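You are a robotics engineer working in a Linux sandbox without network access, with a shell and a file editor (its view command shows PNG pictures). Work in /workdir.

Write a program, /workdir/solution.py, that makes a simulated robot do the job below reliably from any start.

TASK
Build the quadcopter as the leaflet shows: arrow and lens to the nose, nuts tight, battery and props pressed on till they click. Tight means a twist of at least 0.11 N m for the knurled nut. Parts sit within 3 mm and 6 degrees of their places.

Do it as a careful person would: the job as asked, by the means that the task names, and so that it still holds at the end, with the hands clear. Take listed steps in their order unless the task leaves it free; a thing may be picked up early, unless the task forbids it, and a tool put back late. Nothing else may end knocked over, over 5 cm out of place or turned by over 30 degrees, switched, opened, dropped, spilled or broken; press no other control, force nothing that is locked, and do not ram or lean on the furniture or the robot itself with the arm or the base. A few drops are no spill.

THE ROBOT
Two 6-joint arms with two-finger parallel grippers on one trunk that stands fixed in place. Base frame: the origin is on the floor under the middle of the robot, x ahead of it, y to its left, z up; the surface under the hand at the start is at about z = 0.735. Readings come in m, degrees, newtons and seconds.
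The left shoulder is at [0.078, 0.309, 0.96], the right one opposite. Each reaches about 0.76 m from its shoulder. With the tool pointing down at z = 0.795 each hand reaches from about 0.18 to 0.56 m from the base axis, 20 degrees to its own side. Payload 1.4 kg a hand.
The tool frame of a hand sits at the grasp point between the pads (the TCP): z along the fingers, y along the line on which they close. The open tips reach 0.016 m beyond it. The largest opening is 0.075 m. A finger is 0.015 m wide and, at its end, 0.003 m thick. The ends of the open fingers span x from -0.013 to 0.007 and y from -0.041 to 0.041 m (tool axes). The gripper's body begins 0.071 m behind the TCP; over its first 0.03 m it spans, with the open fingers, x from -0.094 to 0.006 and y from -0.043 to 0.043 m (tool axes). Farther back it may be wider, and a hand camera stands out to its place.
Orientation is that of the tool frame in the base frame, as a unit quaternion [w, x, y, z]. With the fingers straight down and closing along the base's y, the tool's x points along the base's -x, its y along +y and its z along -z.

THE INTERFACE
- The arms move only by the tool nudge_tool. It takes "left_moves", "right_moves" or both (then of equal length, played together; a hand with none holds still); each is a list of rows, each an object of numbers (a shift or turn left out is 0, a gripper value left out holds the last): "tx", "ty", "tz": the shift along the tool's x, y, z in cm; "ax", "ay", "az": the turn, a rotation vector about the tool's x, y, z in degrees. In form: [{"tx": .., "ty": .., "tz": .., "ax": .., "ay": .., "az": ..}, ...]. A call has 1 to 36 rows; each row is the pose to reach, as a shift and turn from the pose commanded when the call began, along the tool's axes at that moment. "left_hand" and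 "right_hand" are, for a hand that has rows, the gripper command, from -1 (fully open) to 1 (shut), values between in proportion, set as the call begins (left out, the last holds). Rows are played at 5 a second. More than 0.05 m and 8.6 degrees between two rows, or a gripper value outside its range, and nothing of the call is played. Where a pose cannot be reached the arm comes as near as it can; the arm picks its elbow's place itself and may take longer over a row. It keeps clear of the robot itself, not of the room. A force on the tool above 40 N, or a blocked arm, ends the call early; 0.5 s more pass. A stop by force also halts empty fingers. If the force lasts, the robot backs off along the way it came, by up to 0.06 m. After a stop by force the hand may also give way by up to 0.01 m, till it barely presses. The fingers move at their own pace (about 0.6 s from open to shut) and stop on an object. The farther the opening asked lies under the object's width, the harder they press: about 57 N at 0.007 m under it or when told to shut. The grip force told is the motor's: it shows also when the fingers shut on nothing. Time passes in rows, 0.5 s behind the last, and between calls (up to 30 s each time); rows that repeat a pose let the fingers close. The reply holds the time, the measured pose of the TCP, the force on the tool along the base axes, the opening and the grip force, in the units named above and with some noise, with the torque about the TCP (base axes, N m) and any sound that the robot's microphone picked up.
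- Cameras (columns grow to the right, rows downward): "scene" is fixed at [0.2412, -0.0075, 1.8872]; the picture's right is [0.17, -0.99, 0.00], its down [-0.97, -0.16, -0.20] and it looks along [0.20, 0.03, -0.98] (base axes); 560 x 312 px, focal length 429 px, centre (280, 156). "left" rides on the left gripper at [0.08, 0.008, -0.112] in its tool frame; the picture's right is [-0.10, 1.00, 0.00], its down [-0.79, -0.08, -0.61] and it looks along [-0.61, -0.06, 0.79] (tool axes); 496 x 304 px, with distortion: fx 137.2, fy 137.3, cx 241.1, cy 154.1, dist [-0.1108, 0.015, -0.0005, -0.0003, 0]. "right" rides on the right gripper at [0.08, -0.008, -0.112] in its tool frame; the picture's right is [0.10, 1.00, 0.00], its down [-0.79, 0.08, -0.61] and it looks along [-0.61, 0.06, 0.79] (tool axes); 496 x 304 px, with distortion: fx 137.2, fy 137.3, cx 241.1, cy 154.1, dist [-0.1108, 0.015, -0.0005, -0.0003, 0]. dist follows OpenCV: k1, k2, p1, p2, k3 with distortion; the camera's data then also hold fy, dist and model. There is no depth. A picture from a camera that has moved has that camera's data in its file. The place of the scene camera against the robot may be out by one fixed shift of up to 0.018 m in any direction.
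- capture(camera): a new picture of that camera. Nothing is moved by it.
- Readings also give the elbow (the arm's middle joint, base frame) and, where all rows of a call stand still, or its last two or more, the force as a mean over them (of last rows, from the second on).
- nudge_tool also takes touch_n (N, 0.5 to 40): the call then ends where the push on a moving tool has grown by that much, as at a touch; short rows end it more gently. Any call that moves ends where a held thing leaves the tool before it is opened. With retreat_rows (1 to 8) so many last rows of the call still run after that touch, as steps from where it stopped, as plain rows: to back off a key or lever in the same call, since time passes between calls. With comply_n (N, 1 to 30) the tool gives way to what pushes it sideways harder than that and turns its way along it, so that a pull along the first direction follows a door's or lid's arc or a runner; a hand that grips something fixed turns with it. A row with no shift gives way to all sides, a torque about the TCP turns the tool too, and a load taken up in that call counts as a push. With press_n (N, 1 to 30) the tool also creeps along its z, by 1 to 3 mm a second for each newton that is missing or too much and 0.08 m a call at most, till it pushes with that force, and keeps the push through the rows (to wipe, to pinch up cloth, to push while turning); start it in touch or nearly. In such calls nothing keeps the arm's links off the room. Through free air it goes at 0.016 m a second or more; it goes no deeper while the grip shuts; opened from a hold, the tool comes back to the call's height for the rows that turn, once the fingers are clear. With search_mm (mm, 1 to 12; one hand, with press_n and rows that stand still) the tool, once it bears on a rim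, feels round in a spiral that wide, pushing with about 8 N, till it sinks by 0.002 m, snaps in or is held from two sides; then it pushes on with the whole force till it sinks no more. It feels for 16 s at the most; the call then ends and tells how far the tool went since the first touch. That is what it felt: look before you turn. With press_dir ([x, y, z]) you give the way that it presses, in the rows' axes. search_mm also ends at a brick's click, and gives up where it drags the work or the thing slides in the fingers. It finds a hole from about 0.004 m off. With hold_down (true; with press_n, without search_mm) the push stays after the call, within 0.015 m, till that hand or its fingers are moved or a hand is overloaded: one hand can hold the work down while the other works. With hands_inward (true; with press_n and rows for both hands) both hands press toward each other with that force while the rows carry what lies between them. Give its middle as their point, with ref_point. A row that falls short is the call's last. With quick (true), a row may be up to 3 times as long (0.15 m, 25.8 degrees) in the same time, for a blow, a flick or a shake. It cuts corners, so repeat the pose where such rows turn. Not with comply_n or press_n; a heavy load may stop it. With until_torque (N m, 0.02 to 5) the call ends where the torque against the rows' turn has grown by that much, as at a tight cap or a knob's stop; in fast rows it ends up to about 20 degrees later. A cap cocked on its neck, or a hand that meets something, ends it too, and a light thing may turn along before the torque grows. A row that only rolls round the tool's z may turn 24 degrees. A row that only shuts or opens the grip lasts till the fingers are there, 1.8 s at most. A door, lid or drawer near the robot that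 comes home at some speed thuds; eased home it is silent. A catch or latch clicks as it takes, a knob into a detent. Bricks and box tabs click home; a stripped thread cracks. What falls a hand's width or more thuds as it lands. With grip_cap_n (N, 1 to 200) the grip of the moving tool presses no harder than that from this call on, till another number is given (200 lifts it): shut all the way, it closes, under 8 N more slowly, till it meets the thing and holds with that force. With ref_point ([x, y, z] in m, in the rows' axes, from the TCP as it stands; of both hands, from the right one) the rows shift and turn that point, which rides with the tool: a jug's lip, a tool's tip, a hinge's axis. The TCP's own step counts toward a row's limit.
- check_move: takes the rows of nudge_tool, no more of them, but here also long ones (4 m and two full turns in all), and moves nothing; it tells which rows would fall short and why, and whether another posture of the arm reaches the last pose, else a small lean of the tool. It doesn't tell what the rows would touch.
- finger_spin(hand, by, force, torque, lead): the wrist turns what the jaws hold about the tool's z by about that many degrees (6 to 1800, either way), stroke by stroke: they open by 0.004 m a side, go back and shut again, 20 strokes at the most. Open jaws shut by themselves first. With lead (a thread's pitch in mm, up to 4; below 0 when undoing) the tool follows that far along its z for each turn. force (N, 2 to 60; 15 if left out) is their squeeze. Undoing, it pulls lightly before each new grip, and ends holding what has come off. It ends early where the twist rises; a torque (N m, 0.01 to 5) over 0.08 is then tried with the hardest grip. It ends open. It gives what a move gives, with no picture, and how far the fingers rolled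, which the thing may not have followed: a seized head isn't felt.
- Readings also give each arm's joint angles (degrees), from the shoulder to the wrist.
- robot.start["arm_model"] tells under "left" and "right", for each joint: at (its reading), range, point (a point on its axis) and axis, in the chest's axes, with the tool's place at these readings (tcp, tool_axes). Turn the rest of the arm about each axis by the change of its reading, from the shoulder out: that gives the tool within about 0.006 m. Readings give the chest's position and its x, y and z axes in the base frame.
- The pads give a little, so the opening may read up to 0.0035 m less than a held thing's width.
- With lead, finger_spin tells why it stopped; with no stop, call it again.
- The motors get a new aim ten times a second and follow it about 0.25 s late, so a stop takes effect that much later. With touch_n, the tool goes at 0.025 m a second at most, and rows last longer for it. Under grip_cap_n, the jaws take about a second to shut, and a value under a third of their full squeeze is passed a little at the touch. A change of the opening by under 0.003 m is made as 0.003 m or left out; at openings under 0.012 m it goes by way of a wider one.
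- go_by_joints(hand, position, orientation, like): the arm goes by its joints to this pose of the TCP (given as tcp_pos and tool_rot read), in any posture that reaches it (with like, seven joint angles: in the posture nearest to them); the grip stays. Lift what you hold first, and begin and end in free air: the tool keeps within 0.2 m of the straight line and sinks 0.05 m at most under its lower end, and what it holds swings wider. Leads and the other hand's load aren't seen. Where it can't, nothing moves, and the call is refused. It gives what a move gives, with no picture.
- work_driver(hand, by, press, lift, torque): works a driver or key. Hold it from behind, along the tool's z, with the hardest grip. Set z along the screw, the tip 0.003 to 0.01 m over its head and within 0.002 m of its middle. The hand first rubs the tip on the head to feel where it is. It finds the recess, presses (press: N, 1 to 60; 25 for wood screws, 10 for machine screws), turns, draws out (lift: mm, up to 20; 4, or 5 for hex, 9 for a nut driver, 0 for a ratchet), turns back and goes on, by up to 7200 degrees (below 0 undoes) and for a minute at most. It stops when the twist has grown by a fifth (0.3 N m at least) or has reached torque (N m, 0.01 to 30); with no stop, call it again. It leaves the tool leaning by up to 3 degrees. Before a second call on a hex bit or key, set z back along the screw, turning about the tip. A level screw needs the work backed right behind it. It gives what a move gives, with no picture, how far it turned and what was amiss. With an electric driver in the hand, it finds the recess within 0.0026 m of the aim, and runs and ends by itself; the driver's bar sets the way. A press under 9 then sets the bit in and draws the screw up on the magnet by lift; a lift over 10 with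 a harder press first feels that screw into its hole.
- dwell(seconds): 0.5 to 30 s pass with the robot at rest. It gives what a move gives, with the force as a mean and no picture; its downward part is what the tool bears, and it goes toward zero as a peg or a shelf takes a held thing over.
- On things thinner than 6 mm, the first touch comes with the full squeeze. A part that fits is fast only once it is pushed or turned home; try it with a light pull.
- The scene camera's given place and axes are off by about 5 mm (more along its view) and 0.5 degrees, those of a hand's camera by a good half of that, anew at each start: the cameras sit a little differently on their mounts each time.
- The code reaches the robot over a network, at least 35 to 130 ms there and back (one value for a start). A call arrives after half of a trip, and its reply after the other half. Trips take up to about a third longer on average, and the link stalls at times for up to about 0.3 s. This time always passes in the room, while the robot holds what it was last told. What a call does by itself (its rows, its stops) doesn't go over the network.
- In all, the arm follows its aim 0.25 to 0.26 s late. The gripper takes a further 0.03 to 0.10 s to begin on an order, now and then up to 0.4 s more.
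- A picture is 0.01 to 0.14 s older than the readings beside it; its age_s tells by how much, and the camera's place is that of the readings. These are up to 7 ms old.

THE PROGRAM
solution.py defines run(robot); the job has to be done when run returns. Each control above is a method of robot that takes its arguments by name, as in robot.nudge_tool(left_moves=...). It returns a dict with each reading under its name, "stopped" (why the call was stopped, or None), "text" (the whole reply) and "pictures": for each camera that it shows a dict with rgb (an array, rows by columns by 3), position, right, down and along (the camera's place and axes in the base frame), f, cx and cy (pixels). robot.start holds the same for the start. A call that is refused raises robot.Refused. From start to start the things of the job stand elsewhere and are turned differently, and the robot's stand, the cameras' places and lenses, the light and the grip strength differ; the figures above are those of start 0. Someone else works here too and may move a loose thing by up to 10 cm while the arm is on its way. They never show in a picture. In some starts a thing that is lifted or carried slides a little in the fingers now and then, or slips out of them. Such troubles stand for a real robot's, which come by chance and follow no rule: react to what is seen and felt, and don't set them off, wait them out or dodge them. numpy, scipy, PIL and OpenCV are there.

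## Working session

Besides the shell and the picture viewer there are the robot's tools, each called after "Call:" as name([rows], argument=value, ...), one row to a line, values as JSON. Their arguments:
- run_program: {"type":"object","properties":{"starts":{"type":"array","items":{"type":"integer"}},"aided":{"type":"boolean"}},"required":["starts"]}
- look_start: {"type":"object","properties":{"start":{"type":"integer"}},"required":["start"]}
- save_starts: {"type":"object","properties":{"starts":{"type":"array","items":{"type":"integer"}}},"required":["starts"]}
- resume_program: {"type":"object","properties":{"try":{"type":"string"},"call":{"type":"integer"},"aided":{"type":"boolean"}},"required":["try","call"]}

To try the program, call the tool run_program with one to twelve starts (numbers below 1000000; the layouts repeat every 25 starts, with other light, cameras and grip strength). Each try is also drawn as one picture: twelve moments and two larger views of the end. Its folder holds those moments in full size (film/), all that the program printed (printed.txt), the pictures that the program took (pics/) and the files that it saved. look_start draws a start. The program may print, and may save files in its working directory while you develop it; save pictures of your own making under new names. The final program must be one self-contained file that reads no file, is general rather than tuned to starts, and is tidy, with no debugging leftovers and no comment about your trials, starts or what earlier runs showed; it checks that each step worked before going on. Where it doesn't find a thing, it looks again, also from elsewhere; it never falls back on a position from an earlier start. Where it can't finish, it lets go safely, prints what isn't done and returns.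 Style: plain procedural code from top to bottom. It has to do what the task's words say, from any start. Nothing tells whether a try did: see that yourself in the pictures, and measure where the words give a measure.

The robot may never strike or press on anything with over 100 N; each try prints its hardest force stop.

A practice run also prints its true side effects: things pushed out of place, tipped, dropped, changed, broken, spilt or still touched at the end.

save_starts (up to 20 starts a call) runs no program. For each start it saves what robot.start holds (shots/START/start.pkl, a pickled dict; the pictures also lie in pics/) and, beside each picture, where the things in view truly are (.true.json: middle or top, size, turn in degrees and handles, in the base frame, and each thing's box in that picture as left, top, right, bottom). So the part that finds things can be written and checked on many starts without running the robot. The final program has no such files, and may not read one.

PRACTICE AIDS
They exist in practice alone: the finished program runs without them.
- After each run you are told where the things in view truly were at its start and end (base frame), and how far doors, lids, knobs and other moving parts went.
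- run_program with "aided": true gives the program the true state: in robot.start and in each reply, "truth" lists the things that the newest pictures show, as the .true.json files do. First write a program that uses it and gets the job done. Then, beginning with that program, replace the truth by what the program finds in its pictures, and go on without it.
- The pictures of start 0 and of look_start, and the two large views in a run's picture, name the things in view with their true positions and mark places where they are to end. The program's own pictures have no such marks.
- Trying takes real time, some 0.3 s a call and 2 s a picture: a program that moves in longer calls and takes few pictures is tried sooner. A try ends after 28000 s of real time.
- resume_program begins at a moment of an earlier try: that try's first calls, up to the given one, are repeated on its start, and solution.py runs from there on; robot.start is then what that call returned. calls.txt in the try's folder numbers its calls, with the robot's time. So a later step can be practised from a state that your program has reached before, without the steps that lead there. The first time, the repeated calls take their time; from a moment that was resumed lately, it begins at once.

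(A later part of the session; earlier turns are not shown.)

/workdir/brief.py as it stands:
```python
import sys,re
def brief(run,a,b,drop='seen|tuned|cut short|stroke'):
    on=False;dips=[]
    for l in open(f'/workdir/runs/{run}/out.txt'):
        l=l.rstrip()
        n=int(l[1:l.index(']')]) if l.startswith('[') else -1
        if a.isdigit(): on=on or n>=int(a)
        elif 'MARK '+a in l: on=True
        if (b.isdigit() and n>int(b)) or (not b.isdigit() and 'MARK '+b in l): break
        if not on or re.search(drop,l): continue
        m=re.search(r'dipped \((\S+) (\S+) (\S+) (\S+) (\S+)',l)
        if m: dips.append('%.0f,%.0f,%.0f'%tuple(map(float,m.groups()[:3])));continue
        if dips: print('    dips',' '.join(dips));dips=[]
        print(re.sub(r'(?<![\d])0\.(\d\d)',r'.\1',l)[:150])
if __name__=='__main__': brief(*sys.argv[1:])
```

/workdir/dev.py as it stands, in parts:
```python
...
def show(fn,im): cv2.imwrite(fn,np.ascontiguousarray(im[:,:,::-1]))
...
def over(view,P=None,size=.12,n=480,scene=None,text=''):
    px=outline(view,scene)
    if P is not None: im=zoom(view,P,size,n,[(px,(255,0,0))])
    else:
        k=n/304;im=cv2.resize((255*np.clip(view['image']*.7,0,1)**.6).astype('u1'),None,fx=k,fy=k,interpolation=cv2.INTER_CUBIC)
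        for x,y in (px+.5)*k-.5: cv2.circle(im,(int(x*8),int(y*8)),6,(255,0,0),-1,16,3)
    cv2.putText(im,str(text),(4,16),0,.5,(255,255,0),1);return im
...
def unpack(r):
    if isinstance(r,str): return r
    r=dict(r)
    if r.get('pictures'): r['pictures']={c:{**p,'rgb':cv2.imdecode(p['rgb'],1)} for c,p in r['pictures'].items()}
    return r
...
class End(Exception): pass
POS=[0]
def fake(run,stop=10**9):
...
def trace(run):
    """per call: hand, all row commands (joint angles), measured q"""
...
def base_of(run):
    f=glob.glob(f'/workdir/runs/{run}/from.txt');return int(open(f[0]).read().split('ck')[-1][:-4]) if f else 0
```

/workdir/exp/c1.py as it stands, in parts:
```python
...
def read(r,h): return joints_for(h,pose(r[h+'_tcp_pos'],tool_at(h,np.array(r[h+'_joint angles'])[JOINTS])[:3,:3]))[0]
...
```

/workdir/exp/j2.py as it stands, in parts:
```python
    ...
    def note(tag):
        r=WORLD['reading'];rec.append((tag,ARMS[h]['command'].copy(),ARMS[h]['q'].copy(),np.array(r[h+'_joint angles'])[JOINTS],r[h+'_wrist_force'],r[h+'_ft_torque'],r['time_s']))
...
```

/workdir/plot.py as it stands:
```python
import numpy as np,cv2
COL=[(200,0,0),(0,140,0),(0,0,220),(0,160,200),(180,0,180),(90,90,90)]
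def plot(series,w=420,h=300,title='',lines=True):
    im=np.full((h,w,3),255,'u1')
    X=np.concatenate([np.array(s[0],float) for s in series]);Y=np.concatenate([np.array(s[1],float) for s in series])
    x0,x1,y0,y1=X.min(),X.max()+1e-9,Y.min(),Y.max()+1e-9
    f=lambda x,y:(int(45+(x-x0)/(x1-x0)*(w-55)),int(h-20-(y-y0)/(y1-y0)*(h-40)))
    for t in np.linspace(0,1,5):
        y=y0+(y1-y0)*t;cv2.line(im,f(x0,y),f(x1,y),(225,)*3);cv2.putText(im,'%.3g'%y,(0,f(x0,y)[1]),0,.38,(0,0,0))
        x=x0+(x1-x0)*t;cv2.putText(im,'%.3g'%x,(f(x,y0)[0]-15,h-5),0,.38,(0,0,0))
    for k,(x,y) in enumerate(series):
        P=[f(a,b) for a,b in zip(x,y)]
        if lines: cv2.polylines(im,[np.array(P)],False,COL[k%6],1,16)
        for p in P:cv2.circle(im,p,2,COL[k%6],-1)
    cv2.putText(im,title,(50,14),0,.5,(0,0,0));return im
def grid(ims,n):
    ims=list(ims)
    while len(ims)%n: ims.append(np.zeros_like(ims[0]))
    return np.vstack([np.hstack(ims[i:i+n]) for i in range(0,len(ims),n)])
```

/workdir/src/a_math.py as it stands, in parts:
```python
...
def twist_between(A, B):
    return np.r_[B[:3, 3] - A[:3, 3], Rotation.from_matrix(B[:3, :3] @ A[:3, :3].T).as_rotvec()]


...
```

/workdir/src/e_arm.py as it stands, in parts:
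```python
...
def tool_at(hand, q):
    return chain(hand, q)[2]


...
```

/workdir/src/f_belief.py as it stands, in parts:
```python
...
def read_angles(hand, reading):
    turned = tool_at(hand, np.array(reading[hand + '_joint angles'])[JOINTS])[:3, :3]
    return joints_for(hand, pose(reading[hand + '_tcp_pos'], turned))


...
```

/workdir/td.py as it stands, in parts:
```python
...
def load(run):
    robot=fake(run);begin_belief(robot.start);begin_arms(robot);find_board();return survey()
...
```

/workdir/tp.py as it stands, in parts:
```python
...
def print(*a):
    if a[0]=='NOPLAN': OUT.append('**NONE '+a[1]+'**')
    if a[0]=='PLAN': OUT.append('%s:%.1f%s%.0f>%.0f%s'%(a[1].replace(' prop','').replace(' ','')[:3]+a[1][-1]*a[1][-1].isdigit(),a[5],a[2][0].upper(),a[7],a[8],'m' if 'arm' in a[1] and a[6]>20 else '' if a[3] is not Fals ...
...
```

```bash
cd /workdir && cat > t.py <<'E'
exec(open('dev.py').read())
for s in range(100,108):
    run='021_start%d'%s;log=fake(run).log;row=[];last=0
    for c,(n,k,r) in enumerate(log,1):
        if n=='nudge_tool' and 'until_torque' in k:
            h='left' if 'left_moves' in k else 'right'
            p=log[c-2][2];a=tool_at(h,read_angles(h,p));b=tool_at(h,read_angles(h,r))
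            ang=-np.degrees(twist_between(a,b)[5]) 
            if c-last>8 and row: print(s,' | '.join(row));row=[]
            last=c
            row.append('%d: %.0f° %s T%.2f F%.1f o%.0f'%(c,ang%360 if abs(ang)>90 else ang,'S' if r['stopped'] else '-',r[h+'_ft_torque'][2],np.linalg.norm(r[h+'_wrist_force']),r[h+'_opening']*1e3))
    if row: print(s,' | '.join(row))
E
python3 t.py
```

```text
100 453: 124° - T0.02 F2.2 o0 | 456: 124° - T0.02 F2.9 o0 | 459: 124° - T0.01 F3.3 o0 | 467: 124° - T0.01 F3.2 o16 | 470: 124° - T0.01 F3.5 o15 | 473: 124° - T0.08 F3.5 o15 | 476: 63° S T-0.06 F1.3 o16 | 480: 124° - T0.05 F3.1 o0 | 483: 124° - T0.03 F3.6 o0 | 486: 124° - T0.04 F2.9 o0
101 401: 124° - T0.04 F2.5 o15 | 404: 123° - T0.04 F2.9 o16 | 407: 123° - T0.02 F2.9 o14 | 410: 101° S T-0.19 F3.9 o14 | 414: 14° S T-0.12 F5.1 o14
102 380: 158° S T-0.08 F1.7 o15 | 384: 22° S T-0.10 F1.9 o15
102 439: 44° S T-0.04 F1.8 o15 | 443: 139° - T0.01 F3.2 o0 | 446: 6° S T-0.01 F1.0 o15 | 450: 9° S T-0.15 F2.1 o14
104 496: 114° - T0.01 F2.4 o15 | 499: 81° S T-0.23 F2.6 o16 | 503: 13° S T-0.15 F1.2 o14
104 577: 99° - T0.06 F3.4 o15 | 580: 92° S T-0.10 F3.3 o15 | 584: 4° S T-0.09 F2.3 o14
104 676: 105° - T0.06 F2.4 o14 | 679: 105° S T-0.06 F0.8 o14 | 683: 20° S T-0.18 F1.7 o14
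105 387: 130° S T-0.08 F1.2 o15 | 391: 4° S T-0.05 F3.2 o15
105 442: 163° S T-0.15 F0.6 o16 | 446: 18° S T-0.17 F1.2 o15
105 511: 178° - T0.04 F2.1 o15 | 512: 45° - T0.00 F2.2 o15 | 515: 179° - T0.03 F3.1 o0 | 516: 45° - T0.01 F3.2 o0 | 519: 32° S T-0.07 F0.7 o15 | 523: 38° S T-0.13 F1.2 o15 | 527: 4° S T-0.22 F3.3 o16
105 606: 179° - T0.01 F2.5 o0 | 607: 45° - T-0.01 F2.6 o0 | 610: 178° - T0.00 F3.1 o0 | 611: 45° - T0.00 F2.4 o0 | 614: 178° - T-0.02 F2.0 o0 | 615: 45° - T0.00 F2.9 o0
106 538: 18° S T-0.03 F2.4 o15 | 542: 19° S T-0.05 F1.0 o14
106 625: 114° - T0.04 F2.3 o15 | 628: 89° S T-0.16 F4.3 o14 | 632: 6° S T-0.09 F3.7 o14
106 697: 136° S T-0.15 F0.9 o15 | 701: 6° S T-0.15 F3.1 o15
106 750: 8° S T0.01 F1.1 o15 | 754: 22° S T-0.19 F1.5 o15
107 492: 30° S T-0.05 F1.2 o15 | 496: 59° S T0.02 F1.4 o15 | 500: 140° S T-0.05 F0.9 o15 | 504: 87° S T-0.02 F2.2 o15 | 508: 37° S T-0.01 F1.8 o16
107 557: 178° S T-0.07 F1.3 o15 | 561: 5° S T-0.10 F1.0 o15
107 615: 179° - T0.05 F3.6 o15 | 616: 45° - T0.05 F2.0 o15 | 619: 60° S T-0.11 F1.1 o16 | 623: 41° S T-0.08 F1.4 o15 | 627: 6° S T-0.20 F2.9 o15
107 683: 179° - T0.05 F1.7 o16 | 684: 45° - T0.00 F1.8 o16 | 687: 86° S T-0.10 F0.8 o15 | 691: 11° S T-0.17 F2.0 o16
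```

```bash
cd /workdir && python3 brief.py 021_start103 "arm 1" "nut 1" | grep -vE "^\[[0-9]+\] (down|over) " | cut -c1-125
```

```text
[39] MARK arm 1 t=90 real=125
[39] PLAN driver left False 2 3.0 44 3.1 5.0
[41] there? 128 .96 .60 ((.60 4.7 (.19 .37)))
[49] lifted (153 .87 .79) (.09 .05 -.33 -.29 .39 .24) 43 (.17 .52)
[54] there? 129 .97 .60 ((.60 .25 (.05 .25)))
[54] PLAN green prop 1 right False 2 4.2 14.4 46 45
[57] there? 115 .91 .72 ((.71 90 (.32 1.3)))
[65] lifted (105 .81 1.3) (-.50 -.45 .36 1.2 .02 1.0) 13.4 (.73 1.6)
[70] there? 68 .97 .51 ((.51 .27 (.08 .28)))
[70] PLAN arm 1 left False 2 4.9 28 27 40
[73] there? 123 .37 .19 ((.51 .45 (26 28)))
[73] PLAN arm 1 left (-29 29) 1 2.6 16.0 40 40
[75] there? 163 .60 .55 ((.55 .40 (.16 .38)))
[82] lifted (135 .71 .51) (.38 .32 -.19 -.41 .01 -.23) 14.7 (1.8 .31)
    dips 2,-0,0 1,-1,-2
[93] arm 1 has slid in the fingers
    dips 0,1,1 1,1,-2
[103] arm 1 has slid in the fingers
    dips 1,-1,1 2,-1,-1
[112] arm 1 has slid in the fingers
    dips -1,-1,-5
[120]    down (1.00 .23 30 -.15 .10 -.25) (-1.1 1.2 -.52)
[121]    down (1.2 .26 19.3 -.30 -.26 -.06) (-1.7 .32 -.23)
[122]    down (.99 -.41 8.7 -.18 -.19 -.11) (.81 -.61 -1.2)
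[123]    down (1.7 .35 -.06 -.28 -.47 -.11) (-.91 .11 .49)
[126] seated? 135 .69 (-.05 1.4 -.25 .43 .61 .43)
[127] MARK arm 2 t=289 real=401
[127] PLAN arm 2 left False 2 3.3 16.0 10.0 10.0
[129] there? 152 .87 .67 ((.66 .55 (.59 .46)))
[137] lifted (164 .82 .29) (-.09 -.30 .09 .34 .04 .51) 14.7 (.68 .58)
[142] there? 153 .83 .73 ((.72 .95 (.48 .81)))
[142] PLAN arm 2 right (-29 -29) 1 2.1 16.0 35 35
[145] there? 170 .77 .73 ((.72 .54 (.24 .40)))
[152] lifted (174 .67 2.6) (.75 .46 -.11 -.41 .17 -1.1) 14.7 (2.9 1.2)
    dips 0,0,0 1,1,-0 -1,-2,-5
[166]    down (.33 -.45 30 -.07 -.07 -.15) (-.10 -.40 -.10)
[167]    down (-.21 -1.0 17.5 -.11 .13 -.10) (-.89 .21 -.62)
[168]    down (.38 -1.5 5.4 .07 .01 -.14) (-.78 .01 -1.0)
[169]    down (.41 -.43 1.00 .07 .01 -.04) (-.80 .41 .09)
[172] seated? 158 .63 (.76 .19 1.0 .23 -1.0 -1.1)
[173] MARK arm 3 t=386 real=533
[173] PLAN arm 3 left (29 -29) 1 2.2 16.0 45 45
[176] there? 121 .90 .72 ((.74 .27 (.71 .41)))
[183] lifted (43 .90 .36) (-.18 .33 -.03 .24 .10 .63) 14.7 (.88 .77)
    dips -2,1,-7
[192]    down (-2.1 .55 27 .25 .20 .06) (-.78 .81 -.51)
[193]    down (-2.7 .43 12.5 .29 .65 .07) (.11 .40 -.50)
[194]    down (-1.6 -.16 .50 .09 .18 .08) (-.88 1.0 -.82)
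[197] seated? 76 .62 (-.14 .26 .89 .50 -.30 .26)
[198] MARK arm 4 t=441 real=606
[198] PLAN arm 4 left False 2 5.1 16.0 .02 .00
[200] there? 135 .95 .74 ((.73 .08 (.54 .17)))
[207] lifted (143 .91 1.1) (-.19 -.07 -.41 .44 .31 .16) 14.7 (.56 .54)
[212] there? 134 .88 .74 ((.74 .23 (.20 .21)))
[212] PLAN arm 4 left (29 29) 1 4.0 16.0 35 35
[214] there? 132 .53 .13 ((.30 5.8 (167 130)))
[223] arm 4 is not between the fingers
[227] PLAN arm 4 left (29 29) 1 4.0 16.0 35 35
[229] there? 132 .52 .12 ((.31 6.3 (175 142)))
[238] arm 4 is not between the fingers
[242] PLAN arm 4 left (29 29) 1 4.0 16.0 35 35
[244] there? 131 .53 .14 ((.32 6.2 (176 144)))
[253] arm 4 is not between the fingers
[257] PLAN arm 4 left (29 29) 1 4.0 16.0 35 35
[259] there? 132 .50 .14 ((.30 5.7 (168 130)))
[268] arm 4 is not between the fingers
[272] PLAN arm 4 left (29 29) 1 4.0 16.0 35 35
[274] there? 132 .52 .14 ((.32 6.6 (175 143)))
[283] arm 4 is not between the fingers
[287] PLAN arm 4 left (29 29) 1 4.0 16.0 35 35
[289] there? 132 .54 .14 ((.33 6.4 (176 144)))
[298] arm 4 is not between the fingers
[302] PLAN arm 4 left (29 29) 1 4.0 16.0 35 35
[304] there? 131 .52 .13 ((.31 6.7 (176 144)))
[313] arm 4 is not between the fingers
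[317] PLAN arm 4 left (29 29) 1 4.0 16.0 35 35
[319] there? 133 .56 .14 ((.32 .80 (180 150)))
[328] arm 4 is not between the fingers
[332] PLAN arm 4 left (29 29) 1 4.0 16.0 35 35
[334] there? 131 .55 .14 ((.32 6.1 (176 143)))
[342] TEXT stopped in row 2 (left hand): the held thing left the tool; the commanded pose is now the measured one
[344] arm 4 is not between the fingers
[348] PLAN arm 4 left (29 29) 1 4.2 16.0 35 35
[350] there? 132 .53 .14 ((.30 .67 (183 157)))
[360] lifted (163 .58 .99) (-.36 -.03 .19 .02 -.62 .06) 15.0 (3.4 .38)
    dips -2,1,-9
[373]    down (-1.2 .37 16.3 -.02 .43 -.08) (-.89 -.59 -1.0)
[374]    down (.13 -1.1 5.0 -.28 -.08 .01) (-2.4 2.0 -.64)
[375]    down (.46 -.56 .06 -.02 -.40 -.04) (-1.5 1.8 -.43)
[378] seated? 111 .84 (.37 1.0 -.27 .04 .64 -.43)
[379] MARK clamp t=871 real=1344
[379] PLAN clamp left (.00 .00) 1 2.1 13.4 30 30
[381] there? 135 .15 -.30 ()
[419] PLAN clamp left (.00 .00) 1 2.0 46 26 30
[421] there? 165 .74 .41 ((.16 .80 (3.1 8.9)))
[428] lifted (171 .84 4.5) (.54 -.00 -1.1 -.73 -.20 .39) 45 (1.5 .78)
    dips 1,-2,4 -2,-0,-11
[436]    down (-.93 .50 18.4 .24 .30 -.09) (.59 -.70 .21)
[437]    down (-.83 1.0 6.5 .28 .28 .05) (-.83 -.79 1.4)
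[438]    down (2.1 -.20 5.5 .02 -.46 .09) (-.45 -.20 2.3)
[439]    down (1.8 .08 5.2 .30 -.35 -1.5) (-.38 -.30 4.2)
[440]    down (1.1 -.29 .59 -.07 -.72 1.3) (-1.2 -.09 1.1)
[443] seated? 143 .92 (-.48 .11 1.1 -.78 1.4 .66)
[444] MARK driver t=1001 real=1498
[444] PLAN driver left (.00 .00) 1 1.9 44 35 35
[446] there? 142 .75 .51 ((.51 .26 (.20 .38)))
[453] lifted (151 .58 .93) (-.71 .06 -.04 .16 .20 .33) 43 (.88 .48)
    dips -1,1,-7
[461]    down (-.12 -.04 1.2 -.07 .08 -.03) (-.09 -1.00 -.80)
[462]    down (.49 -.06 .38 -.19 .03 -.08) (-.32 .30 .89)
[465] seated? 140 .80 (-.10 .29 .46 -.64 -.02 -.01)
[466] MARK camera t=1043 real=1570
[466] PLAN camera left (-59 .00) 1 2.5 31 30 30
[468] there? 55 .70 .83 ((.83 .64 (.27 .61)))
[476] lifted (48 .74 3.0) (-1.4 -.11 -.62 -.21 -.15 -.74) 30 (2.8 .91)
    dips -2,-0,-1 -2,-0,-6
[492] seated? 41 .72 (-.07 .78 -.39 .31 1.1 -.99)
[493] MARK autopilot t=1099 real=1656
[493] PLAN autopilot left False 2 3.2 41 16.9 10.0
[496] there? 120 .92 .61 ((.61 8.8 (1.2 1.9)))
[502] TEXT stopped in row 4 (left hand): the held thing left the tool; the commanded pose is now the measured one
[503] autopilot is not between the fingers
[507] PLAN autopilot left False 2 3.2 41 29 20.0
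[509] there? 129 .74 .48 ((.48 8.7 (.82 1.3)))
[516] lifted (139 .62 .25) (-.06 -.04 -.17 .08 .12 .02) 40 (1.1 .37)
[521] there? 121 .83 .55 ((.56 .36 (.11 .39)))
[521] PLAN autopilot left (.00 .00) 1 1.7 41 35 35
[523] there? 141 .58 .22 ((.23 1.1 (.47 1.1)))
[530] lifted (147 .43 .72) (-.10 .01 .17 .01 -.02 .04) 40 (1.1 .27)
[530] PLAN autopilot left (.00 .00) 1 1.4 41 35 35
    dips 0,-1,1 1,-1,1 -2,0,-7
[547]    down (.35 -.64 -.50 .03 -.01 -.07) (-.93 .21 1.8)
[550] seated? 135 .80 (-.20 -.56 .38 -.01 .01 -.04)
[551] MARK deck t=1220 real=1876
[551] PLAN deck right False 2 3.6 44 40 40
[554] there? 272 .84 .78 ((.77 .30 (.30 .28)))
[562] lifted (228 .75 2.6) (.28 -.04 -.40 .26 -.09 .02) 43 (2.0 .63)
[567] there? 263 .85 .75 ((.75 .32 (.36 .20)))
[567] PLAN deck left (.00 .00) 1 1.7 44 35 35
[570] there? 276 .48 .52 ((.52 .14 (.53 .38)))
[574] PLAN deck left (.00 .00) 1 1.7 44 35 35
[576] there? 274 .48 .53 ((.53 .12 (.23 .25)))
[584] lifted (229 .49 1.2) (.01 .04 -.06 -.07 -.01 .04) 43 (.20 .32)
[584] PLAN deck left (.00 .00) 1 1.4 44 35 35
    dips -0,-0,0 -3,0,-10
[593]    down (-1.1 .58 17.2 .02 .10 .09) (-1.8 1.2 .07)
[594]    down (-.13 .53 5.2 -.11 -.16 .09) (-.59 .90 -.41)
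[595]    down (-.50 -.06 -.07 -.02 .02 .09) (-.90 .51 .08)
[598] seated? 240 .61 (.32 .31 -.40 -.23 -.01 .13)
```

```bash
cd /workdir && cat > odd.py <<'E'
import sys,re
def odd(run,upto='nut 1'):
    out=[];dips=0;cur=''
    for l in open(f'/workdir/runs/{run}/out.txt'):
        l=re.sub(r'(?<![\d])0\.(\d\d)',r'.\1',l.rstrip());n=l[1:l.find(']')];w=l.split()[1:]
        if not w: continue
        if 'dipped' in l: dips+=1;continue
        if w[0] in('seen','tuned') or 'has slid' in l:
            if 'has slid' in l: cur+=' slid@'+n
            continue
        if dips: cur+=' D%d'%dips;dips=0
        if w[0]=='MARK':
            out.append(cur);cur='%s@%s:'%(' '.join(w[1:-2]),n)
            if upto and 'MARK '+upto in l: break
        elif w[0]=='PLAN':
            m=re.search(r'PLAN (.*) (left|right) (False|\(.*\)) (\d+) \S+ (\S+) (\S+) (\S+)',l)
            cur+=' |%s%s%s w%.0f t%.0f/%.0f'%('' if cur.startswith(m[1]+'@') else m[1]+' ',m[2][0],'~'+m[4] if m[3]=='False' else '',float(m[5]),float(m[6]),float(m[7]))
        elif w[0]=='there?':
            if float(w[2])<.55 or float(w[3])<.3: cur+=' ?%s(%s %s %s)'%(n,w[2],w[3],' '.join(w[4:]).replace('(','').replace(')',''))
        elif w[0]=='lifted':
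            if float(w[2])<.5: cur+=' L'+w[2]
        elif w[0]=='seated?':
            if float(w[2])<.5 or max(abs(float(x.strip('()'))) for x in w[3:6])>1.8: cur+=' S%s(%s)'%(n,' '.join(w[2:]))
        elif 'not between' in l: cur+=' LOST@'+n
        elif w[0]=='NOPLAN': cur+=' NOPLAN@'+n
        elif w[0]=='TEXT' and 'torque' not in l: cur+=' T@%s[%s]'%(n,re.sub(r'stopped in row \d+ \(\w+ hand\): ','',l[l.find('TEXT')+5:])[:28])
        elif w[0]=='pressed': cur+=' P'+w[1]
        elif w[0]=='round': cur+=' R(%s z%s)'%(' '.join(w[2:4]),w[6])
        elif 'not where' in l: cur+=' OFF@'+n
        elif w[0] in('Not','The','Traceback'): cur+=' '+' '.join(w)[:120]
    out.append(cur);return [o for o in out if o]
if __name__=='__main__':
    for r in sys.argv[2:]:
        print('==',r)
        for o in odd(r,sys.argv[1]):
            if o.count('|')>1 or re.search(r'[?]|L[.O]|slid|S\d|T@|OFF|D([5-9]|\d\d)|NOPLAN|Not|The|Trace',o): print('  ',o[:420])
E
python3 odd.py "nut 1" 021_start10{0,1,2,4,5,6,7}
```

```text
== 021_start100
   arm 1@40: |autopilot l~2 w41 t30/30 |green prop 2 r~2 w14 t39/36 |l w16 t20/20 D3
   arm 3@138: |l~2 w28 t4/5 |l w28 t42/50 D3
   arm 4@195: |l~2 w16 t0/0 |r w16 t20/20 D3
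   clamp@246: |r w13 t25/25 ?248(.80 .27 .27 1.4 5.7 1.4) D4
== 021_start101
   arm 1@40: |nut 3 l~2 w16 t15/15 |l~2 w28 t25/25 |l w16 t25/25 D1
   arm 4@150: |l~2 w16 t0/0 |r w16 t20/20 D1
== 021_start102
   arm 1@40: |nut 2 r~2 w16 t5/5 |nut 4 r~2 w16 t10/10 |l w16 t20/20 D1
   arm 4@146: |l~2 w16 t3/10 |r w16 t30/30 D3
   clamp@197: |r w46 t20/20 ?199(.62 .27 .25 1.8 3.9 1.7) D1
   camera@247: |r w20 t35/35 ?250(.49 .61 .59 .39 .20 3.2) |r w20 t35/35 ?256(.47 .60 .59 .21 1.6 6.8) D2
== 021_start104
   arm 1@39: |deck r~2 w19 t25/25 |deck r~2 w19 t25/25 |nut 2 r~2 w16 t20/20 |nut 3 l~2 w16 t15/15 |l w16 t25/25 D1
   arm 2@106: |l~2 w28 t25/25 |r w16 t35/35 D2
   arm 4@174: |l~2 w16 t0/0 |r w16 t50/50 D1
   clamp@213: |l w13 t30/30 ?216(.76 .29 .29 1.2 5.5 .85) D1
   driver@239: |l w44 t33/40 L.49 |l w44 t34/40 D1
   camera@264: |l~2 w31 t45/45 |l w20 t30/30 D2
   autopilot@303: |l w41 t33/40 L.48 |l w41 t33/40 D1
== 021_start105
   arm 2@67: |l~2 w16 t5/5 |r w16 t30/30 D1
   arm 3@108: |l~2 w16 t0/0 |r w16 t20/20 D1
   arm 4@149: |l~2 w16 t0/0 |r w16 t5/5 ?168(.05 -.09 .40 .84 19.5 2.0) |r w16 t10/5 ?174(.38 .45 .70 .84 25 15.1) |r w16 t5/5 D1
   clamp@202: |r w46 t20/20 ?204(.60 .24 .21 2.4 4.4 2.6) D3
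== 021_start106
   arm 1@74: |green prop 1 r~2 w14 t43/45 |green prop 1 r~2 w14 t45/45 T@93[the held thing left the tool] |green prop 1 r~2 w14 t43/45 LOST@95 |l w16 t40/40 D1
   arm 3@154: |l~2 w16 t5/5 |r w16 t15/15 |r w16 t15/15 slid@185 |r w16 t15/24 D1 P6 S208(.61 (-.16 .37 2.4 .21 -.23 1.4))
   arm 4@209: |l~2 w16 t0/0 T@220[the held thing left the tool] |l~2 w16 t1/1 LOST@222 |l~2 w16 t0/0 |r w16 t40/40 D3
   clamp@274: |r w46 t20/20 ?276(.54 .24 .24 1.7 4.1 2.1) D3
   autopilot@359: |l~2 w41 t16/20 |r w41 t25/25 D3
   deck@407: |r~2 w44 t10/10 |r w44 t25/25 D3
== 021_start107
   arm 1@83: |driver r~2 w44 t4/5 |autopilot l~2 w41 t30/30 |l w16 t25/25 D3
   arm 2@148: |l~2 w16 t10/10 |r w16 t25/25 D1
   arm 3@187: |l~2 w16 t5/5 |r w16 t20/20 D1
   arm 4@226: |l~2 w16 t0/0 |r w16 t10/10 D1
   clamp@269: |r w46 t15/15 ?271(.65 .23 .23 1.7 4.1 1.9) D1 P6 S305(.93 (-.86 .11 1.9 .24 .87 .17))
   camera@332: |l w20 t35/35 D5
```

```bash
cd /workdir && cat >> dev.py <<'E'

def recheck(run,stop,patch='',n=None,current=False):
    """that try's own solution on its log, from the last checkpoint before stop; views are kept in VIEWS by call"""
    d=f'/workdir/runs/{run}';os.makedirs('/tmp/dry',exist_ok=True);cwd=os.getcwd();os.chdir('/tmp/dry');base=base_of(run)
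    n=n or max(k for k in (int(f.split('ck')[-1][:-4]) for f in glob.glob(d+'/ck*.pkl')) if k<stop)
    g={};exec(open('/workdir/solution.py' if current else d+'/solution.py').read(),g);r=fake(run,stop-base);POS[0]=n-base
    _,n,W,A,T=pickle.load(open(f'{d}/ck{n}.pkl','rb'));g['WORLD'].update(W,views=[],robot=r,reading=r.log[n-base-1][2]);g['ARMS'].update(A);g['THINGS'].update(T)
    g.update(print=lambda *a,**k:None,say=print,POS=POS,mark=lambda t:r.dwell(seconds=.5) if r.log[POS[0]][0]=='dwell' else None,VIEWS={},BASE=base)
    exec('''_look=look
def look(hand):
    v=_look(hand);VIEWS[POS[0]+BASE]=v;return v
''',g);exec(patch,g)
    try: g['build']()
    except End as e: pass if False else None
    os.chdir(cwd)
    for k in('WORLD','ARMS','THINGS'): globals()[k].clear();globals()[k].update(g[k])
    return g
def tile(ims,per=4,fn='v/a.png'):
    ims=list(ims)
    while len(ims)%min(per,len(ims)): ims.append(ims[0]*0)
    show(fn,np.vstack([np.hstack(ims[i:i+per]) for i in range(0,len(ims),per)]))
E
sed -i 's/except End as e: pass if False else None/except End as e: pass/' dev.py
cat > t.py <<'E'
exec(open('dev.py').read())
g=recheck('021_start107',890);V=g['VIEWS'];print(list(V))
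ks=[k for k in V if k>=829][:6]
tile([over(V[k],(-.07,.07,.03),.2,420,text=k) for k in ks],3)
E
python3 t.py
```

```text
[804, 806, 811, 816, 819, 821]Traceback (most recent call last):
  File "/workdir/t.py", line 4, in <module>
    tile([over(V[k],(-.07,.07,.03),.2,420,text=k) for k in ks],3)
    ~~~~^^^^^^^^^^^^^^^^^^^^^^^^^^^^^^^^^^^^^^^^^^^^^^^^^^^^^^^^^
  File "<string>", line 121, in tile
ZeroDivisionError: integer modulo by zero
```

View /workdir/v/a.png

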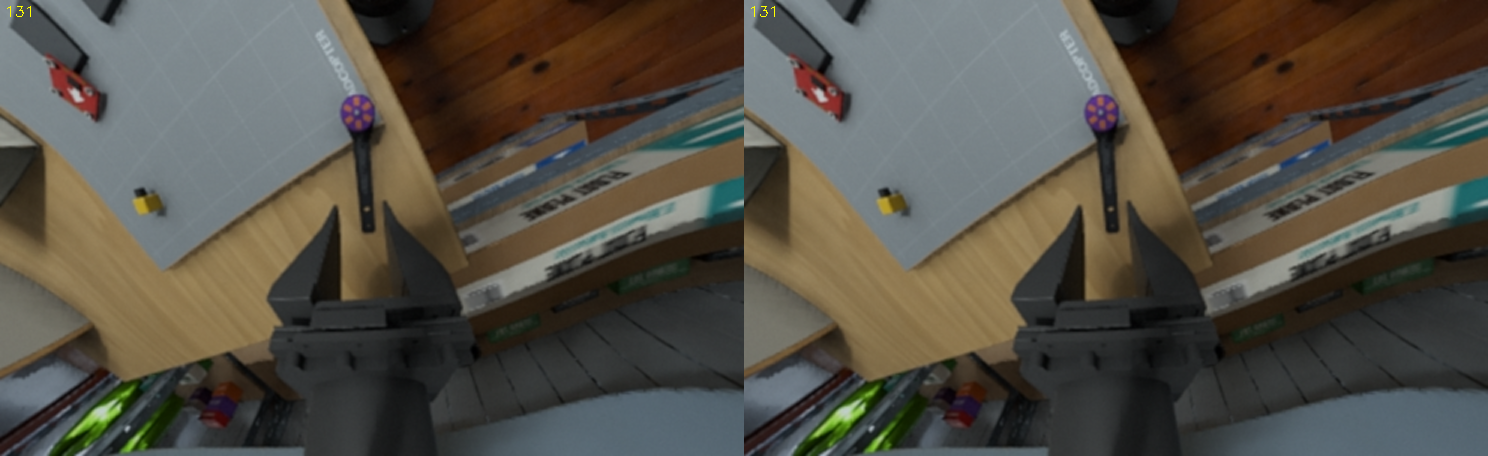

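```bash
cd /workdir && cat >> dev.py <<'E'

def fake_loose(run,stop):
    """like fake, but keeps in step with the log at every capture"""
    r=fake(run,stop);log=r.log
    def move(**kw):
        if POS[0]>=min(len(log),stop): raise End('end')
        if log[POS[0]][0]!='capture': POS[0]+=1
        i=POS[0]-1
        while log[i][0]=='capture' or isinstance(log[i][2],str): i-=1
        return unpack(log[i][2])
    def capture(**kw):
        while True:
            if POS[0]>=min(len(log),stop): raise End('end')
            POS[0]+=1
            if log[POS[0]-1][0]=='capture': break
            r.note(log[POS[0]-1][2])
        if log[POS[0]-1][1]!=kw: raise End('other camera at %d'%POS[0])
        return unpack(log[POS[0]-1][2])
    r.capture=capture;r.nudge_tool=r.go_by_joints=r.dwell=move
    return r
E
sed -i "s/r=fake(run,stop-base);POS\[0\]=n-base/r=fake_loose(run,stop-base);r.note=g['note_reading'];POS[0]=n-base/; s/    except End as e: pass$/    except End as e: str(e)=='end' or print(e)/" dev.py; python3 t.py
```

```text
[804, 806, 811, 816, 819, 821, 827, 829, 831, 843, 851, 856, 866, 878, 890]
```

View /workdir/v/a.png

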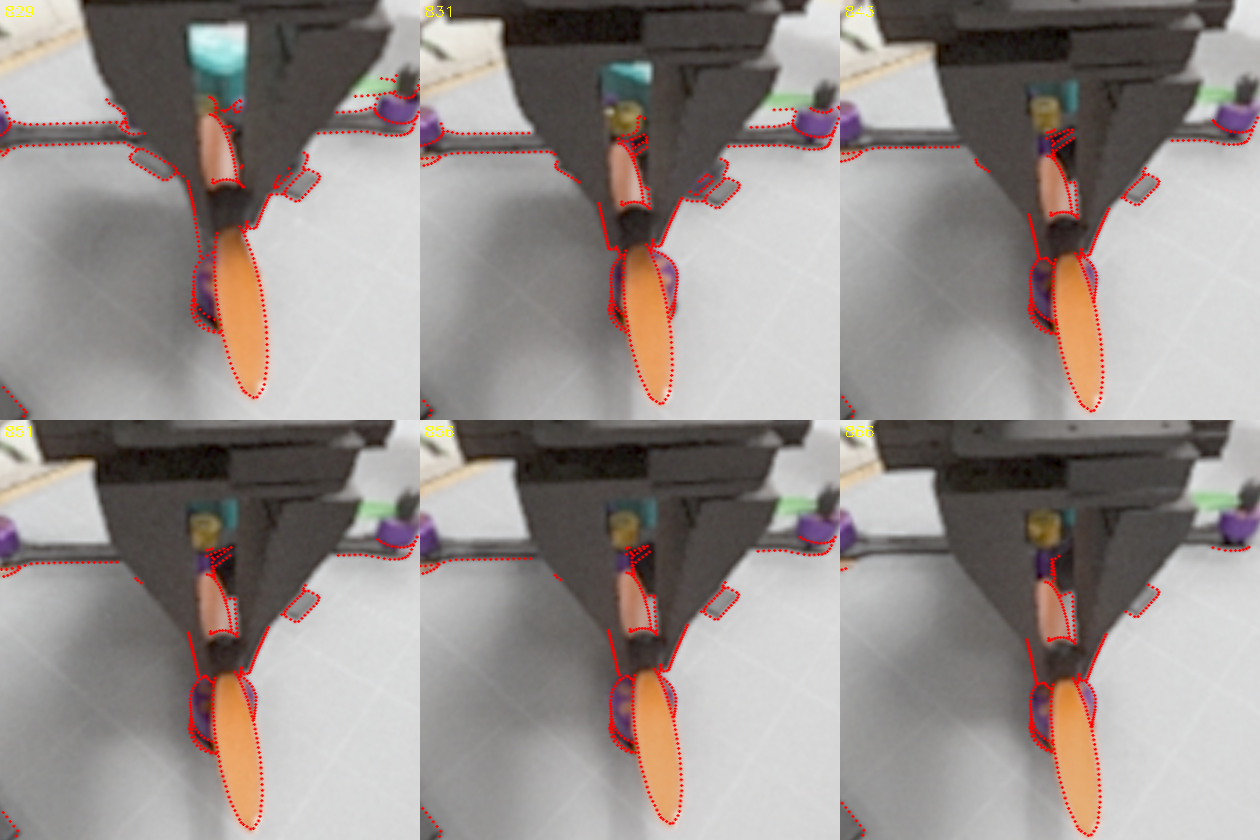

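```bash
cd /workdir && python3 brief.py 021_start107 827 892 xxx | cut -c1-120; cat > t2.py <<'E'
exec(open('dev.py').read())
run=sys.argv[1]
tr=trace(run);log=fake(run).log;base=base_of(run)
for c in range(int(sys.argv[2])-base,int(sys.argv[3])-base):
    if c in tr:
        h,C,q,rep=tr[c]
        print(c+base,h[0],len(C),'Q' if log[c-1][1].get('quick') else ' ','q',q.round(1),'miss',(q-C[-1]).round(1),rep[h+'_wrist_force'],round(rep[h+'_opening']*1e3))
    elif log[c-1][0]!='capture': print(c+base,log[c-1][0])
E
python3 t2.py 021_start107 866 892
```

```text
[827] lifted (78 .94 1.2) (.10 -.07 -.00 .23 .13 -.58) 13.8 (.94 .92)
[829] over (75 .91 .58) (505 .83 124) (-2.2 4.2 30 .04 1.5 -2.4) (48 44 76 46 89 4.7)
[831]  seen (77 .84 1.1) (473 .85 42) (.00 .00)
[839]   tuned 7 (3.2 .30 .24) (8.2 -8.8 35 -1.2 .25 .30)
    dips -1,-0,-0 -1,-2,-2
[843]  seen (78 .88 .59) (403 .87 23) (-.00 .00)
[847]   tuned 4 (.37 .04 .02) (3.5 -3.9 12.9 2.6 3.6 .01)
    dips -0,-0,0 -2,-1,-0
[851]  seen (78 .90 .76) (405 .87 13.4) (.00 .00)
[852]   tuned 1 (.38 .18 .03) (2.9 -3.0 9.9 3.7 4.9 .04)
    dips 2,-3,1 2,-3,1
[856]  seen (77 .92 .73) (408 .86 6.4) (.00 .00)
[862]   tuned 6 (.26 .06 .13) (4.8 -5.6 19.9 5.3 5.8 .16)
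    dips 0,-2,2 1,-2,1
[866]  seen (78 .88 .53) (348 .90 10.2) (-.00 .00)
[874]   tuned 7 (5.5 .55 .16) (14.8 -17.8 58 5.0 4.6 .18)
    dips 4,-6,1 4,-6,0
[878]  seen (76 .96 .44) (369 .88 14.1) (-.00 -.00)
[886]   tuned 7 (29 1.3 .18) (31 -35 17.4 5.0 4.8 .09)
    dips 27,-33,5 29,-35,5
[890]  seen (73 .72 13.7) (580 .59 40) (-.00 .00)
867 l 9   q [48.4 60.3 52.  64.2 89.7  7.3] miss [ 0.1  0.3 -1.1  1.1  0.1  0. ] [0.9, -0.3, -0.1] 14
868 l 9   q [48.4 60.2 50.8 64.8 89.6  7.3] miss [ 0.   0.2 -1.   0.7 -0.3  0. ] [-2.0, 2.4, -1.2] 14
869 l 9   q [48.5 60.1 49.7 64.8 90.   7.3] miss [ 0.1  0.2 -0.9  0.2 -0.1 -0. ] [-0.2, 1.8, 0.5] 14
870 l 9   q [48.5 60.  49.1 66.2 90.2  7.3] miss [-0.   0.1 -0.5  0.6 -0.2 -0. ] [-2.1, 2.0, -1.1] 14
871 l 9   q [48.5 59.9 47.5 67.  90.2  7.3] miss [-0.   0.3 -1.4  0.9 -0.  -0. ] [0.1, 0.1, 0.0] 14
872 l 9   q [48.5 59.7 45.3 68.4 90.2  7.4] miss [-0.   0.1 -2.   1.2  0.   0.1] [-1.4, 2.3, -0.4] 14
873 l 9   q [48.5 59.6 44.1 69.5 90.2  7.3] miss [ 0.   0.2 -1.   0.7 -0.  -0.1] [1.1, -0.4, -0.3] 14
874 l 9   q [48.5 59.5 41.7 71.1 90.3  7.3] miss [ 0.   0.2 -2.2  1.1 -0.2  0. ] [1.0, -1.2, -0.8] 14
875 l 32   q [48.5 67.9 39.8 71.9 90.2  7.3] miss [ 0.   0.6 -1.7  0.9 -0.1  0. ] [1.2, -2.5, 2.0] 14
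876 l 11   q [48.5 68.8 38.4 72.8 90.1  7.3] miss [-0.1 -0.4 -1.3  0.9 -0.1 -0.1] [0.9, -1.1, 3.9] 14
877 l 8   q [48.5 68.1 37.8 73.1 90.2  7.3] miss [-0.   0.4 -0.4  0.4  0.1 -0. ] [0.2, -0.3, -0.2] 14
879 l 9   q [48.5 68.3 37.3 75.2 89.2  7.3] miss [ 0.1  0.5 -0.5  0.7 -0.1  0.1] [1.3, -1.8, 0.1] 14
880 l 9   q [48.5 68.  36.2 75.2 89.5  7.3] miss [ 0.1 -0.  -0.9  0.6 -0.2  0.1] [2.0, -0.6, 0.9] 14
881 l 9   q [48.5 68.6 32.9 76.9 89.9  7.2] miss [-0.   0.9 -3.1  1.6 -0.  -0.1] [0.3, -0.4, 1.0] 14
882 l 9   q [48.5 68.5 31.6 77.9 90.   7.3] miss [-0.   0.3 -1.2  0.8  0.1  0.1] [-3.7, 1.9, 0.1] 14
883 l 9   q [48.5 69.7 30.1 79.1 89.7  7.3] miss [ 0.   1.4 -1.3  1.  -0.2  0. ] [1.6, -2.0, -0.7] 14
884 l 9   q [48.5 71.2 28.7 78.2 89.9  7.3] miss [-0.   1.8 -1.2 -0.7 -0.2 -0. ] [0.5, -0.5, -1.5] 14
885 l 9   q [48.6 71.9 24.9 76.9 90.   7.3] miss [ 0.1  0.9 -3.7 -3.5 -0.2 -0. ] [-1.8, 2.5, -0.8] 14
886 l 9   q [48.5 73.9 22.7 75.8 90.1  7.1] miss [-0.1  2.3 -2.  -8.6 -0.5 -0.2] [-1.7, 1.1, -1.8] 14
887 l 16   q [48.6 75.  23.5 75.1 90.2  7.2] miss [ 0.1 -1.5  1.  -0.7  0.1  0.1] [-10.8, 11.2, 11.2] 14
888 l 12   q [48.6 75.6 22.1 75.4 90.2  7.2] miss [ 0.  -1.1 -1.2  0.4  0.   0. ] [0.1, 0.9, 5.1] 14
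889 l 6   q [48.6 74.9 23.4 75.  90.3  7.2] miss [ 0.  -0.4  1.5 -0.4  0.1  0. ] [-6.7, 8.0, 4.8] 14
891 l 10   q [48.6 74.5 24.3 74.9 90.2  7.1] miss [ 0.  -0.4  1.5 -8.1 -0.2 -0.1] [-4.5, 5.3, 5.3] 14
```

```bash
cd /workdir && cat > t3.py <<'E'
exec(open('dev.py').read())
D=[]
for s in range(100,108):
    run='021_start%d'%s;tr=trace(run);log=fake(run).log
    for c in tr:
        h,C,q,rep=tr[c]
        p=log[c-2][2]
        if isinstance(p,str) or h+'_tcp_pos' not in p or rep['stopped'] or 'out of reach' in rep['text']: continue
        q0=read_angles(h,p)
        D.append(dict(s=s,c=c,h=h,C=C,q=q,q0=q0,F=np.array(rep[h+'_wrist_force']),kw={k:v for k,v in log[c-1][1].items() if 'moves' not in k}))
pickle.dump(D,open('D21.pkl','wb'))
# calls in which the elbow's command stayed put
for lo,hi in((30,45),(45,55),(55,65),(65,75),(75,90),(90,110),(110,150)):
    for s in range(100,108):
        X=np.array([d['q'][2]-d['q0'][2] for d in D if d['s']==s and lo<d['q'][2]<=hi and np.ptp(d['C'][:,2])<.02 and len(d['C'])==9 and np.ptp(d['C'][:,3])>.5])
        print('%5.2f±%.2f(%2d)'%(X.mean(),X.std(),len(X)) if len(X) else ' '*14,end=' ')
    print(lo,hi)
E
python3 t3.py
```

```text
                                             -0.25±0.55( 5)                                              -1.48±1.03( 7) 30 45
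                                                             0.04±0.24( 9)                 0.04±0.07( 7) -1.39±0.56( 4) 45 55
-0.05±0.18( 6) -0.01±0.14(15)                 0.05±0.06( 2) -0.02±0.21( 6) -0.04±0.16(21)  0.01±0.19(24) -0.51±0.17( 5) 55 65
 0.11±0.18( 5) -0.02±0.07( 3) -0.05±0.21(25) -0.03±0.09( 8) -0.01±0.17(17) -0.01±0.14(109) -0.03±0.16(78) -0.34±0.36(15) 65 75
-0.01±0.10(34)  0.01±0.13(15) -0.02±0.06(25)  0.01±0.03( 4) -0.01±0.07(10) -0.02±0.07(31)  0.01±0.10(33) -0.05±0.23(23) 75 90
-0.01±0.08(23)                -0.01±0.10(21)  0.01±0.12(12)                               -0.04±0.12( 6) -0.02±0.03( 4) 90 110
                              -0.07±0.00( 1)                                                             -0.01±0.05(15) 110 150
```

```bash
cd /workdir && python3 t2.py 021_start107 816 866
```

```text
817 r 25   q [-14.9   4.9  94.4  75.2  90.    0.1] miss [ 0.1  0.2 -0.4  0.2  0.   0.1] [-0.3, 0.1, 0.3] 30
818 l 21   q [ 27.2  19.7 115.8  33.5  82.9 -41.4] miss [ 0.4  0.1 -0.3  0.7  0.   0.3] [0.2, 0.3, -1.0] 30
820 l 11   q [ 27.7  25.  119.   25.1  82.4 -39.7] miss [ 0.1  0.2 -0.6  0.9 -0.   0.2] [0.1, -0.2, 0.2] 30
822 l 9   q [ 27.7  28.2 120.2  21.1  81.8 -40. ] miss [ 0.2 -0.1 -0.3  0.7 -0.1  0.2] [-0.8, 0.1, 0.4] 30
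823 l 9   q [ 27.5  28.4 120.6  20.4  82.1 -40.2] miss [ 0.4 -0.1 -0.   0.4  0.2  0.2] [-0.1, -0.4, 0.3] 30
824 l 6   q [ 27.5  28.3 120.7  20.3  82.1 -40.3] miss [ 0.4 -0.1  0.1  0.2  0.1  0.1] [-0.4, 0.4, -0.1] 14
825 l 2   q [ 27.5  28.3 120.7  20.3  82.1 -40.2] miss [ 0.4 -0.1  0.1  0.3  0.2  0.2] [-0.7, -0.6, -0.5] 14
826 l 7   q [ 27.4  23.1 118.5  27.7  82.  -40.4] miss [-0.1  0.3  0.2 -0.  -0.1 -0.2] [0.4, -0.6, -0.2] 14
828 l 14   q [48.  44.2 76.  46.3 89.1  4.8] miss [ 0.2  0.3 -0.6  1.  -0.1  0.2] [-0.7, 0.6, -0.4] 14
830 l 8   q [48.4 46.2 77.4 41.8 90.7  7.6] miss [-0.1  0.4 -0.8  0.8  0.2  0.2] [0.1, 0.5, -0.9] 14
832 l 9   q [48.3 46.3 76.4 42.3 89.   7.5] miss [ 0.   0.3 -0.8  0.8 -0.3  0.1] [-1.3, 1.5, -0.8] 14
833 l 9   q [48.3 46.2 75.5 42.5 89.4  7.5] miss [ 0.   0.2 -0.8  0.4 -0.1  0. ] [-1.9, 1.2, 0.0] 14
834 l 9   q [48.3 46.1 74.8 43.9 89.4  7.5] miss [ 0.   0.2 -0.5  0.8  0.   0. ] [-1.9, 0.9, 0.3] 14
835 l 9   q [48.3 46.  74.2 44.1 89.5  7.5] miss [ 0.   0.2 -0.4  0.5 -0.1  0. ] [-1.2, 1.7, -0.1] 14
836 l 9   q [48.3 46.1 73.4 45.1 89.4  7.5] miss [-0.   0.4 -0.6  0.8 -0.1 -0. ] [-0.6, -0.6, 0.0] 14
837 l 9   q [48.3 46.1 72.5 45.4 89.6  7.5] miss [-0.   0.3 -0.7  0.4 -0.1 -0. ] [-0.3, 0.3, 0.0] 14
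838 l 9   q [48.3 46.1 71.7 46.6 89.6  7.5] miss [ 0.   0.3 -0.6  0.7  0.   0. ] [-0.9, 0.9, -0.9] 14
839 l 9   q [48.3 46.  71.6 47.2 89.7  7.5] miss [-0.1  0.1  0.1  0.4 -0.1 -0.1] [-0.3, 2.0, 0.0] 14
840 l 23   q [48.3 50.8 71.3 47.4 89.6  7.4] miss [ 0.  -0.2 -0.2  0.2 -0.1 -0. ] [-2.2, 1.4, 0.0] 14
841 l 10   q [48.4 51.7 70.  48.4 89.4  7.5] miss [ 0.1 -0.2 -1.2  1.  -0.2  0.1] [-1.8, 0.7, 2.9] 14
842 l 8   q [48.3 51.6 69.  48.9 89.3  7.4] miss [-0.   0.9 -0.8  0.5 -0.1 -0. ] [0.9, -0.7, 0.7] 14
844 l 9   q [48.3 51.5 68.7 49.7 89.3  7.4] miss [ 0.1  0.3 -0.3  0.4  0.   0. ] [-1.5, 1.6, 0.2] 14
845 l 9   q [48.3 51.6 68.3 49.9 89.3  7.4] miss [ 0.   0.3 -0.2  0.3 -0.2  0. ] [0.3, -0.5, 0.2] 14
846 l 9   q [48.4 51.5 67.7 50.5 89.5  7.4] miss [ 0.1  0.2 -0.5  0.5 -0.1 -0. ] [-0.4, 1.3, 1.3] 14
847 l 9   q [48.4 51.4 67.2 51.1 89.7  7.4] miss [-0.1  0.2 -0.3  0.7 -0.2 -0.1] [-2.1, 1.0, 0.4] 14
848 l 14   q [48.4 53.4 66.5 51.6 89.7  7.4] miss [ 0.  -0.2 -0.5  0.6  0.   0. ] [-1.5, 1.2, 0.5] 14
849 l 10   q [48.5 54.1 65.5 52.5 89.4  7.4] miss [ 0.1 -0.5 -0.9  0.9 -0.3 -0. ] [0.3, 1.3, 1.4] 14
850 l 8   q [48.4 53.8 64.5 53.  89.4  7.4] miss [-0.1  0.8 -0.8  0.5  0.   0. ] [-0.7, -1.2, -0.2] 14
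852 l 9   q [48.4 53.9 63.3 54.1 89.4  7.4] miss [ 0.   0.3 -0.8  0.8  0.   0. ] [1.3, -0.9, -0.2] 14
853 l 13   q [48.5 55.7 62.1 54.9 89.4  7.4] miss [ 0.1 -0.1 -1.1  0.8 -0.  -0. ] [1.4, -0.1, 2.9] 14
854 l 11   q [48.4 56.7 60.4 56.3 89.3  7.4] miss [-0.1 -0.3 -1.5  1.5 -0.1 -0. ] [-1.9, 1.5, 0.4] 14
855 l 8   q [48.4 56.6 59.5 56.7 89.4  7.4] miss [ 0.   0.8 -0.8  0.4  0.1  0. ] [-0.2, -0.4, -0.2] 14
857 l 9   q [48.4 56.5 58.9 58.5 89.3  7.4] miss [ 0.1  0.2 -0.4  0.9 -0.   0.1] [-0.6, 1.6, -0.6] 14
858 l 9   q [48.5 56.5 58.2 58.1 89.5  7.4] miss [ 0.1  0.3 -0.6  0.3 -0.  -0. ] [-0.6, -0.1, -0.2] 14
859 l 9   q [48.5 56.5 57.5 59.1 89.8  7.4] miss [ 0.   0.2 -0.5  0.6  0.   0. ] [-1.3, 1.3, -1.0] 14
860 l 9   q [48.5 56.2 57.3 59.2 89.8  7.4] miss [-0.   0.1 -0.1  0.2 -0.  -0. ] [-1.4, 0.2, -0.7] 14
861 l 9   q [48.5 56.4 56.8 59.9 89.8  7.4] miss [-0.   0.5 -0.3  0.6 -0.  -0. ] [-1.4, 0.3, 0.0] 14
862 l 9   q [48.4 56.5 56.4 60.3 89.8  7.4] miss [-0.   0.3 -0.3  0.8  0.   0.1] [0.4, -0.6, 0.4] 14
863 l 17   q [48.5 59.4 55.4 61.  89.7  7.4] miss [ 0.  -0.2 -0.8  0.7 -0.1 -0.1] [-0.4, 0.9, 1.4] 14
864 l 11   q [48.4 60.6 53.5 62.3 89.6  7.3] miss [-0.1 -0.2 -1.7  1.4 -0.1 -0.1] [0.2, -1.2, 2.8] 14
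865 l 8   q [48.4 60.1 53.4 62.5 89.7  7.4] miss [0.  0.6 0.  0.2 0.1 0.1] [-1.7, 1.1, -0.9] 14
```

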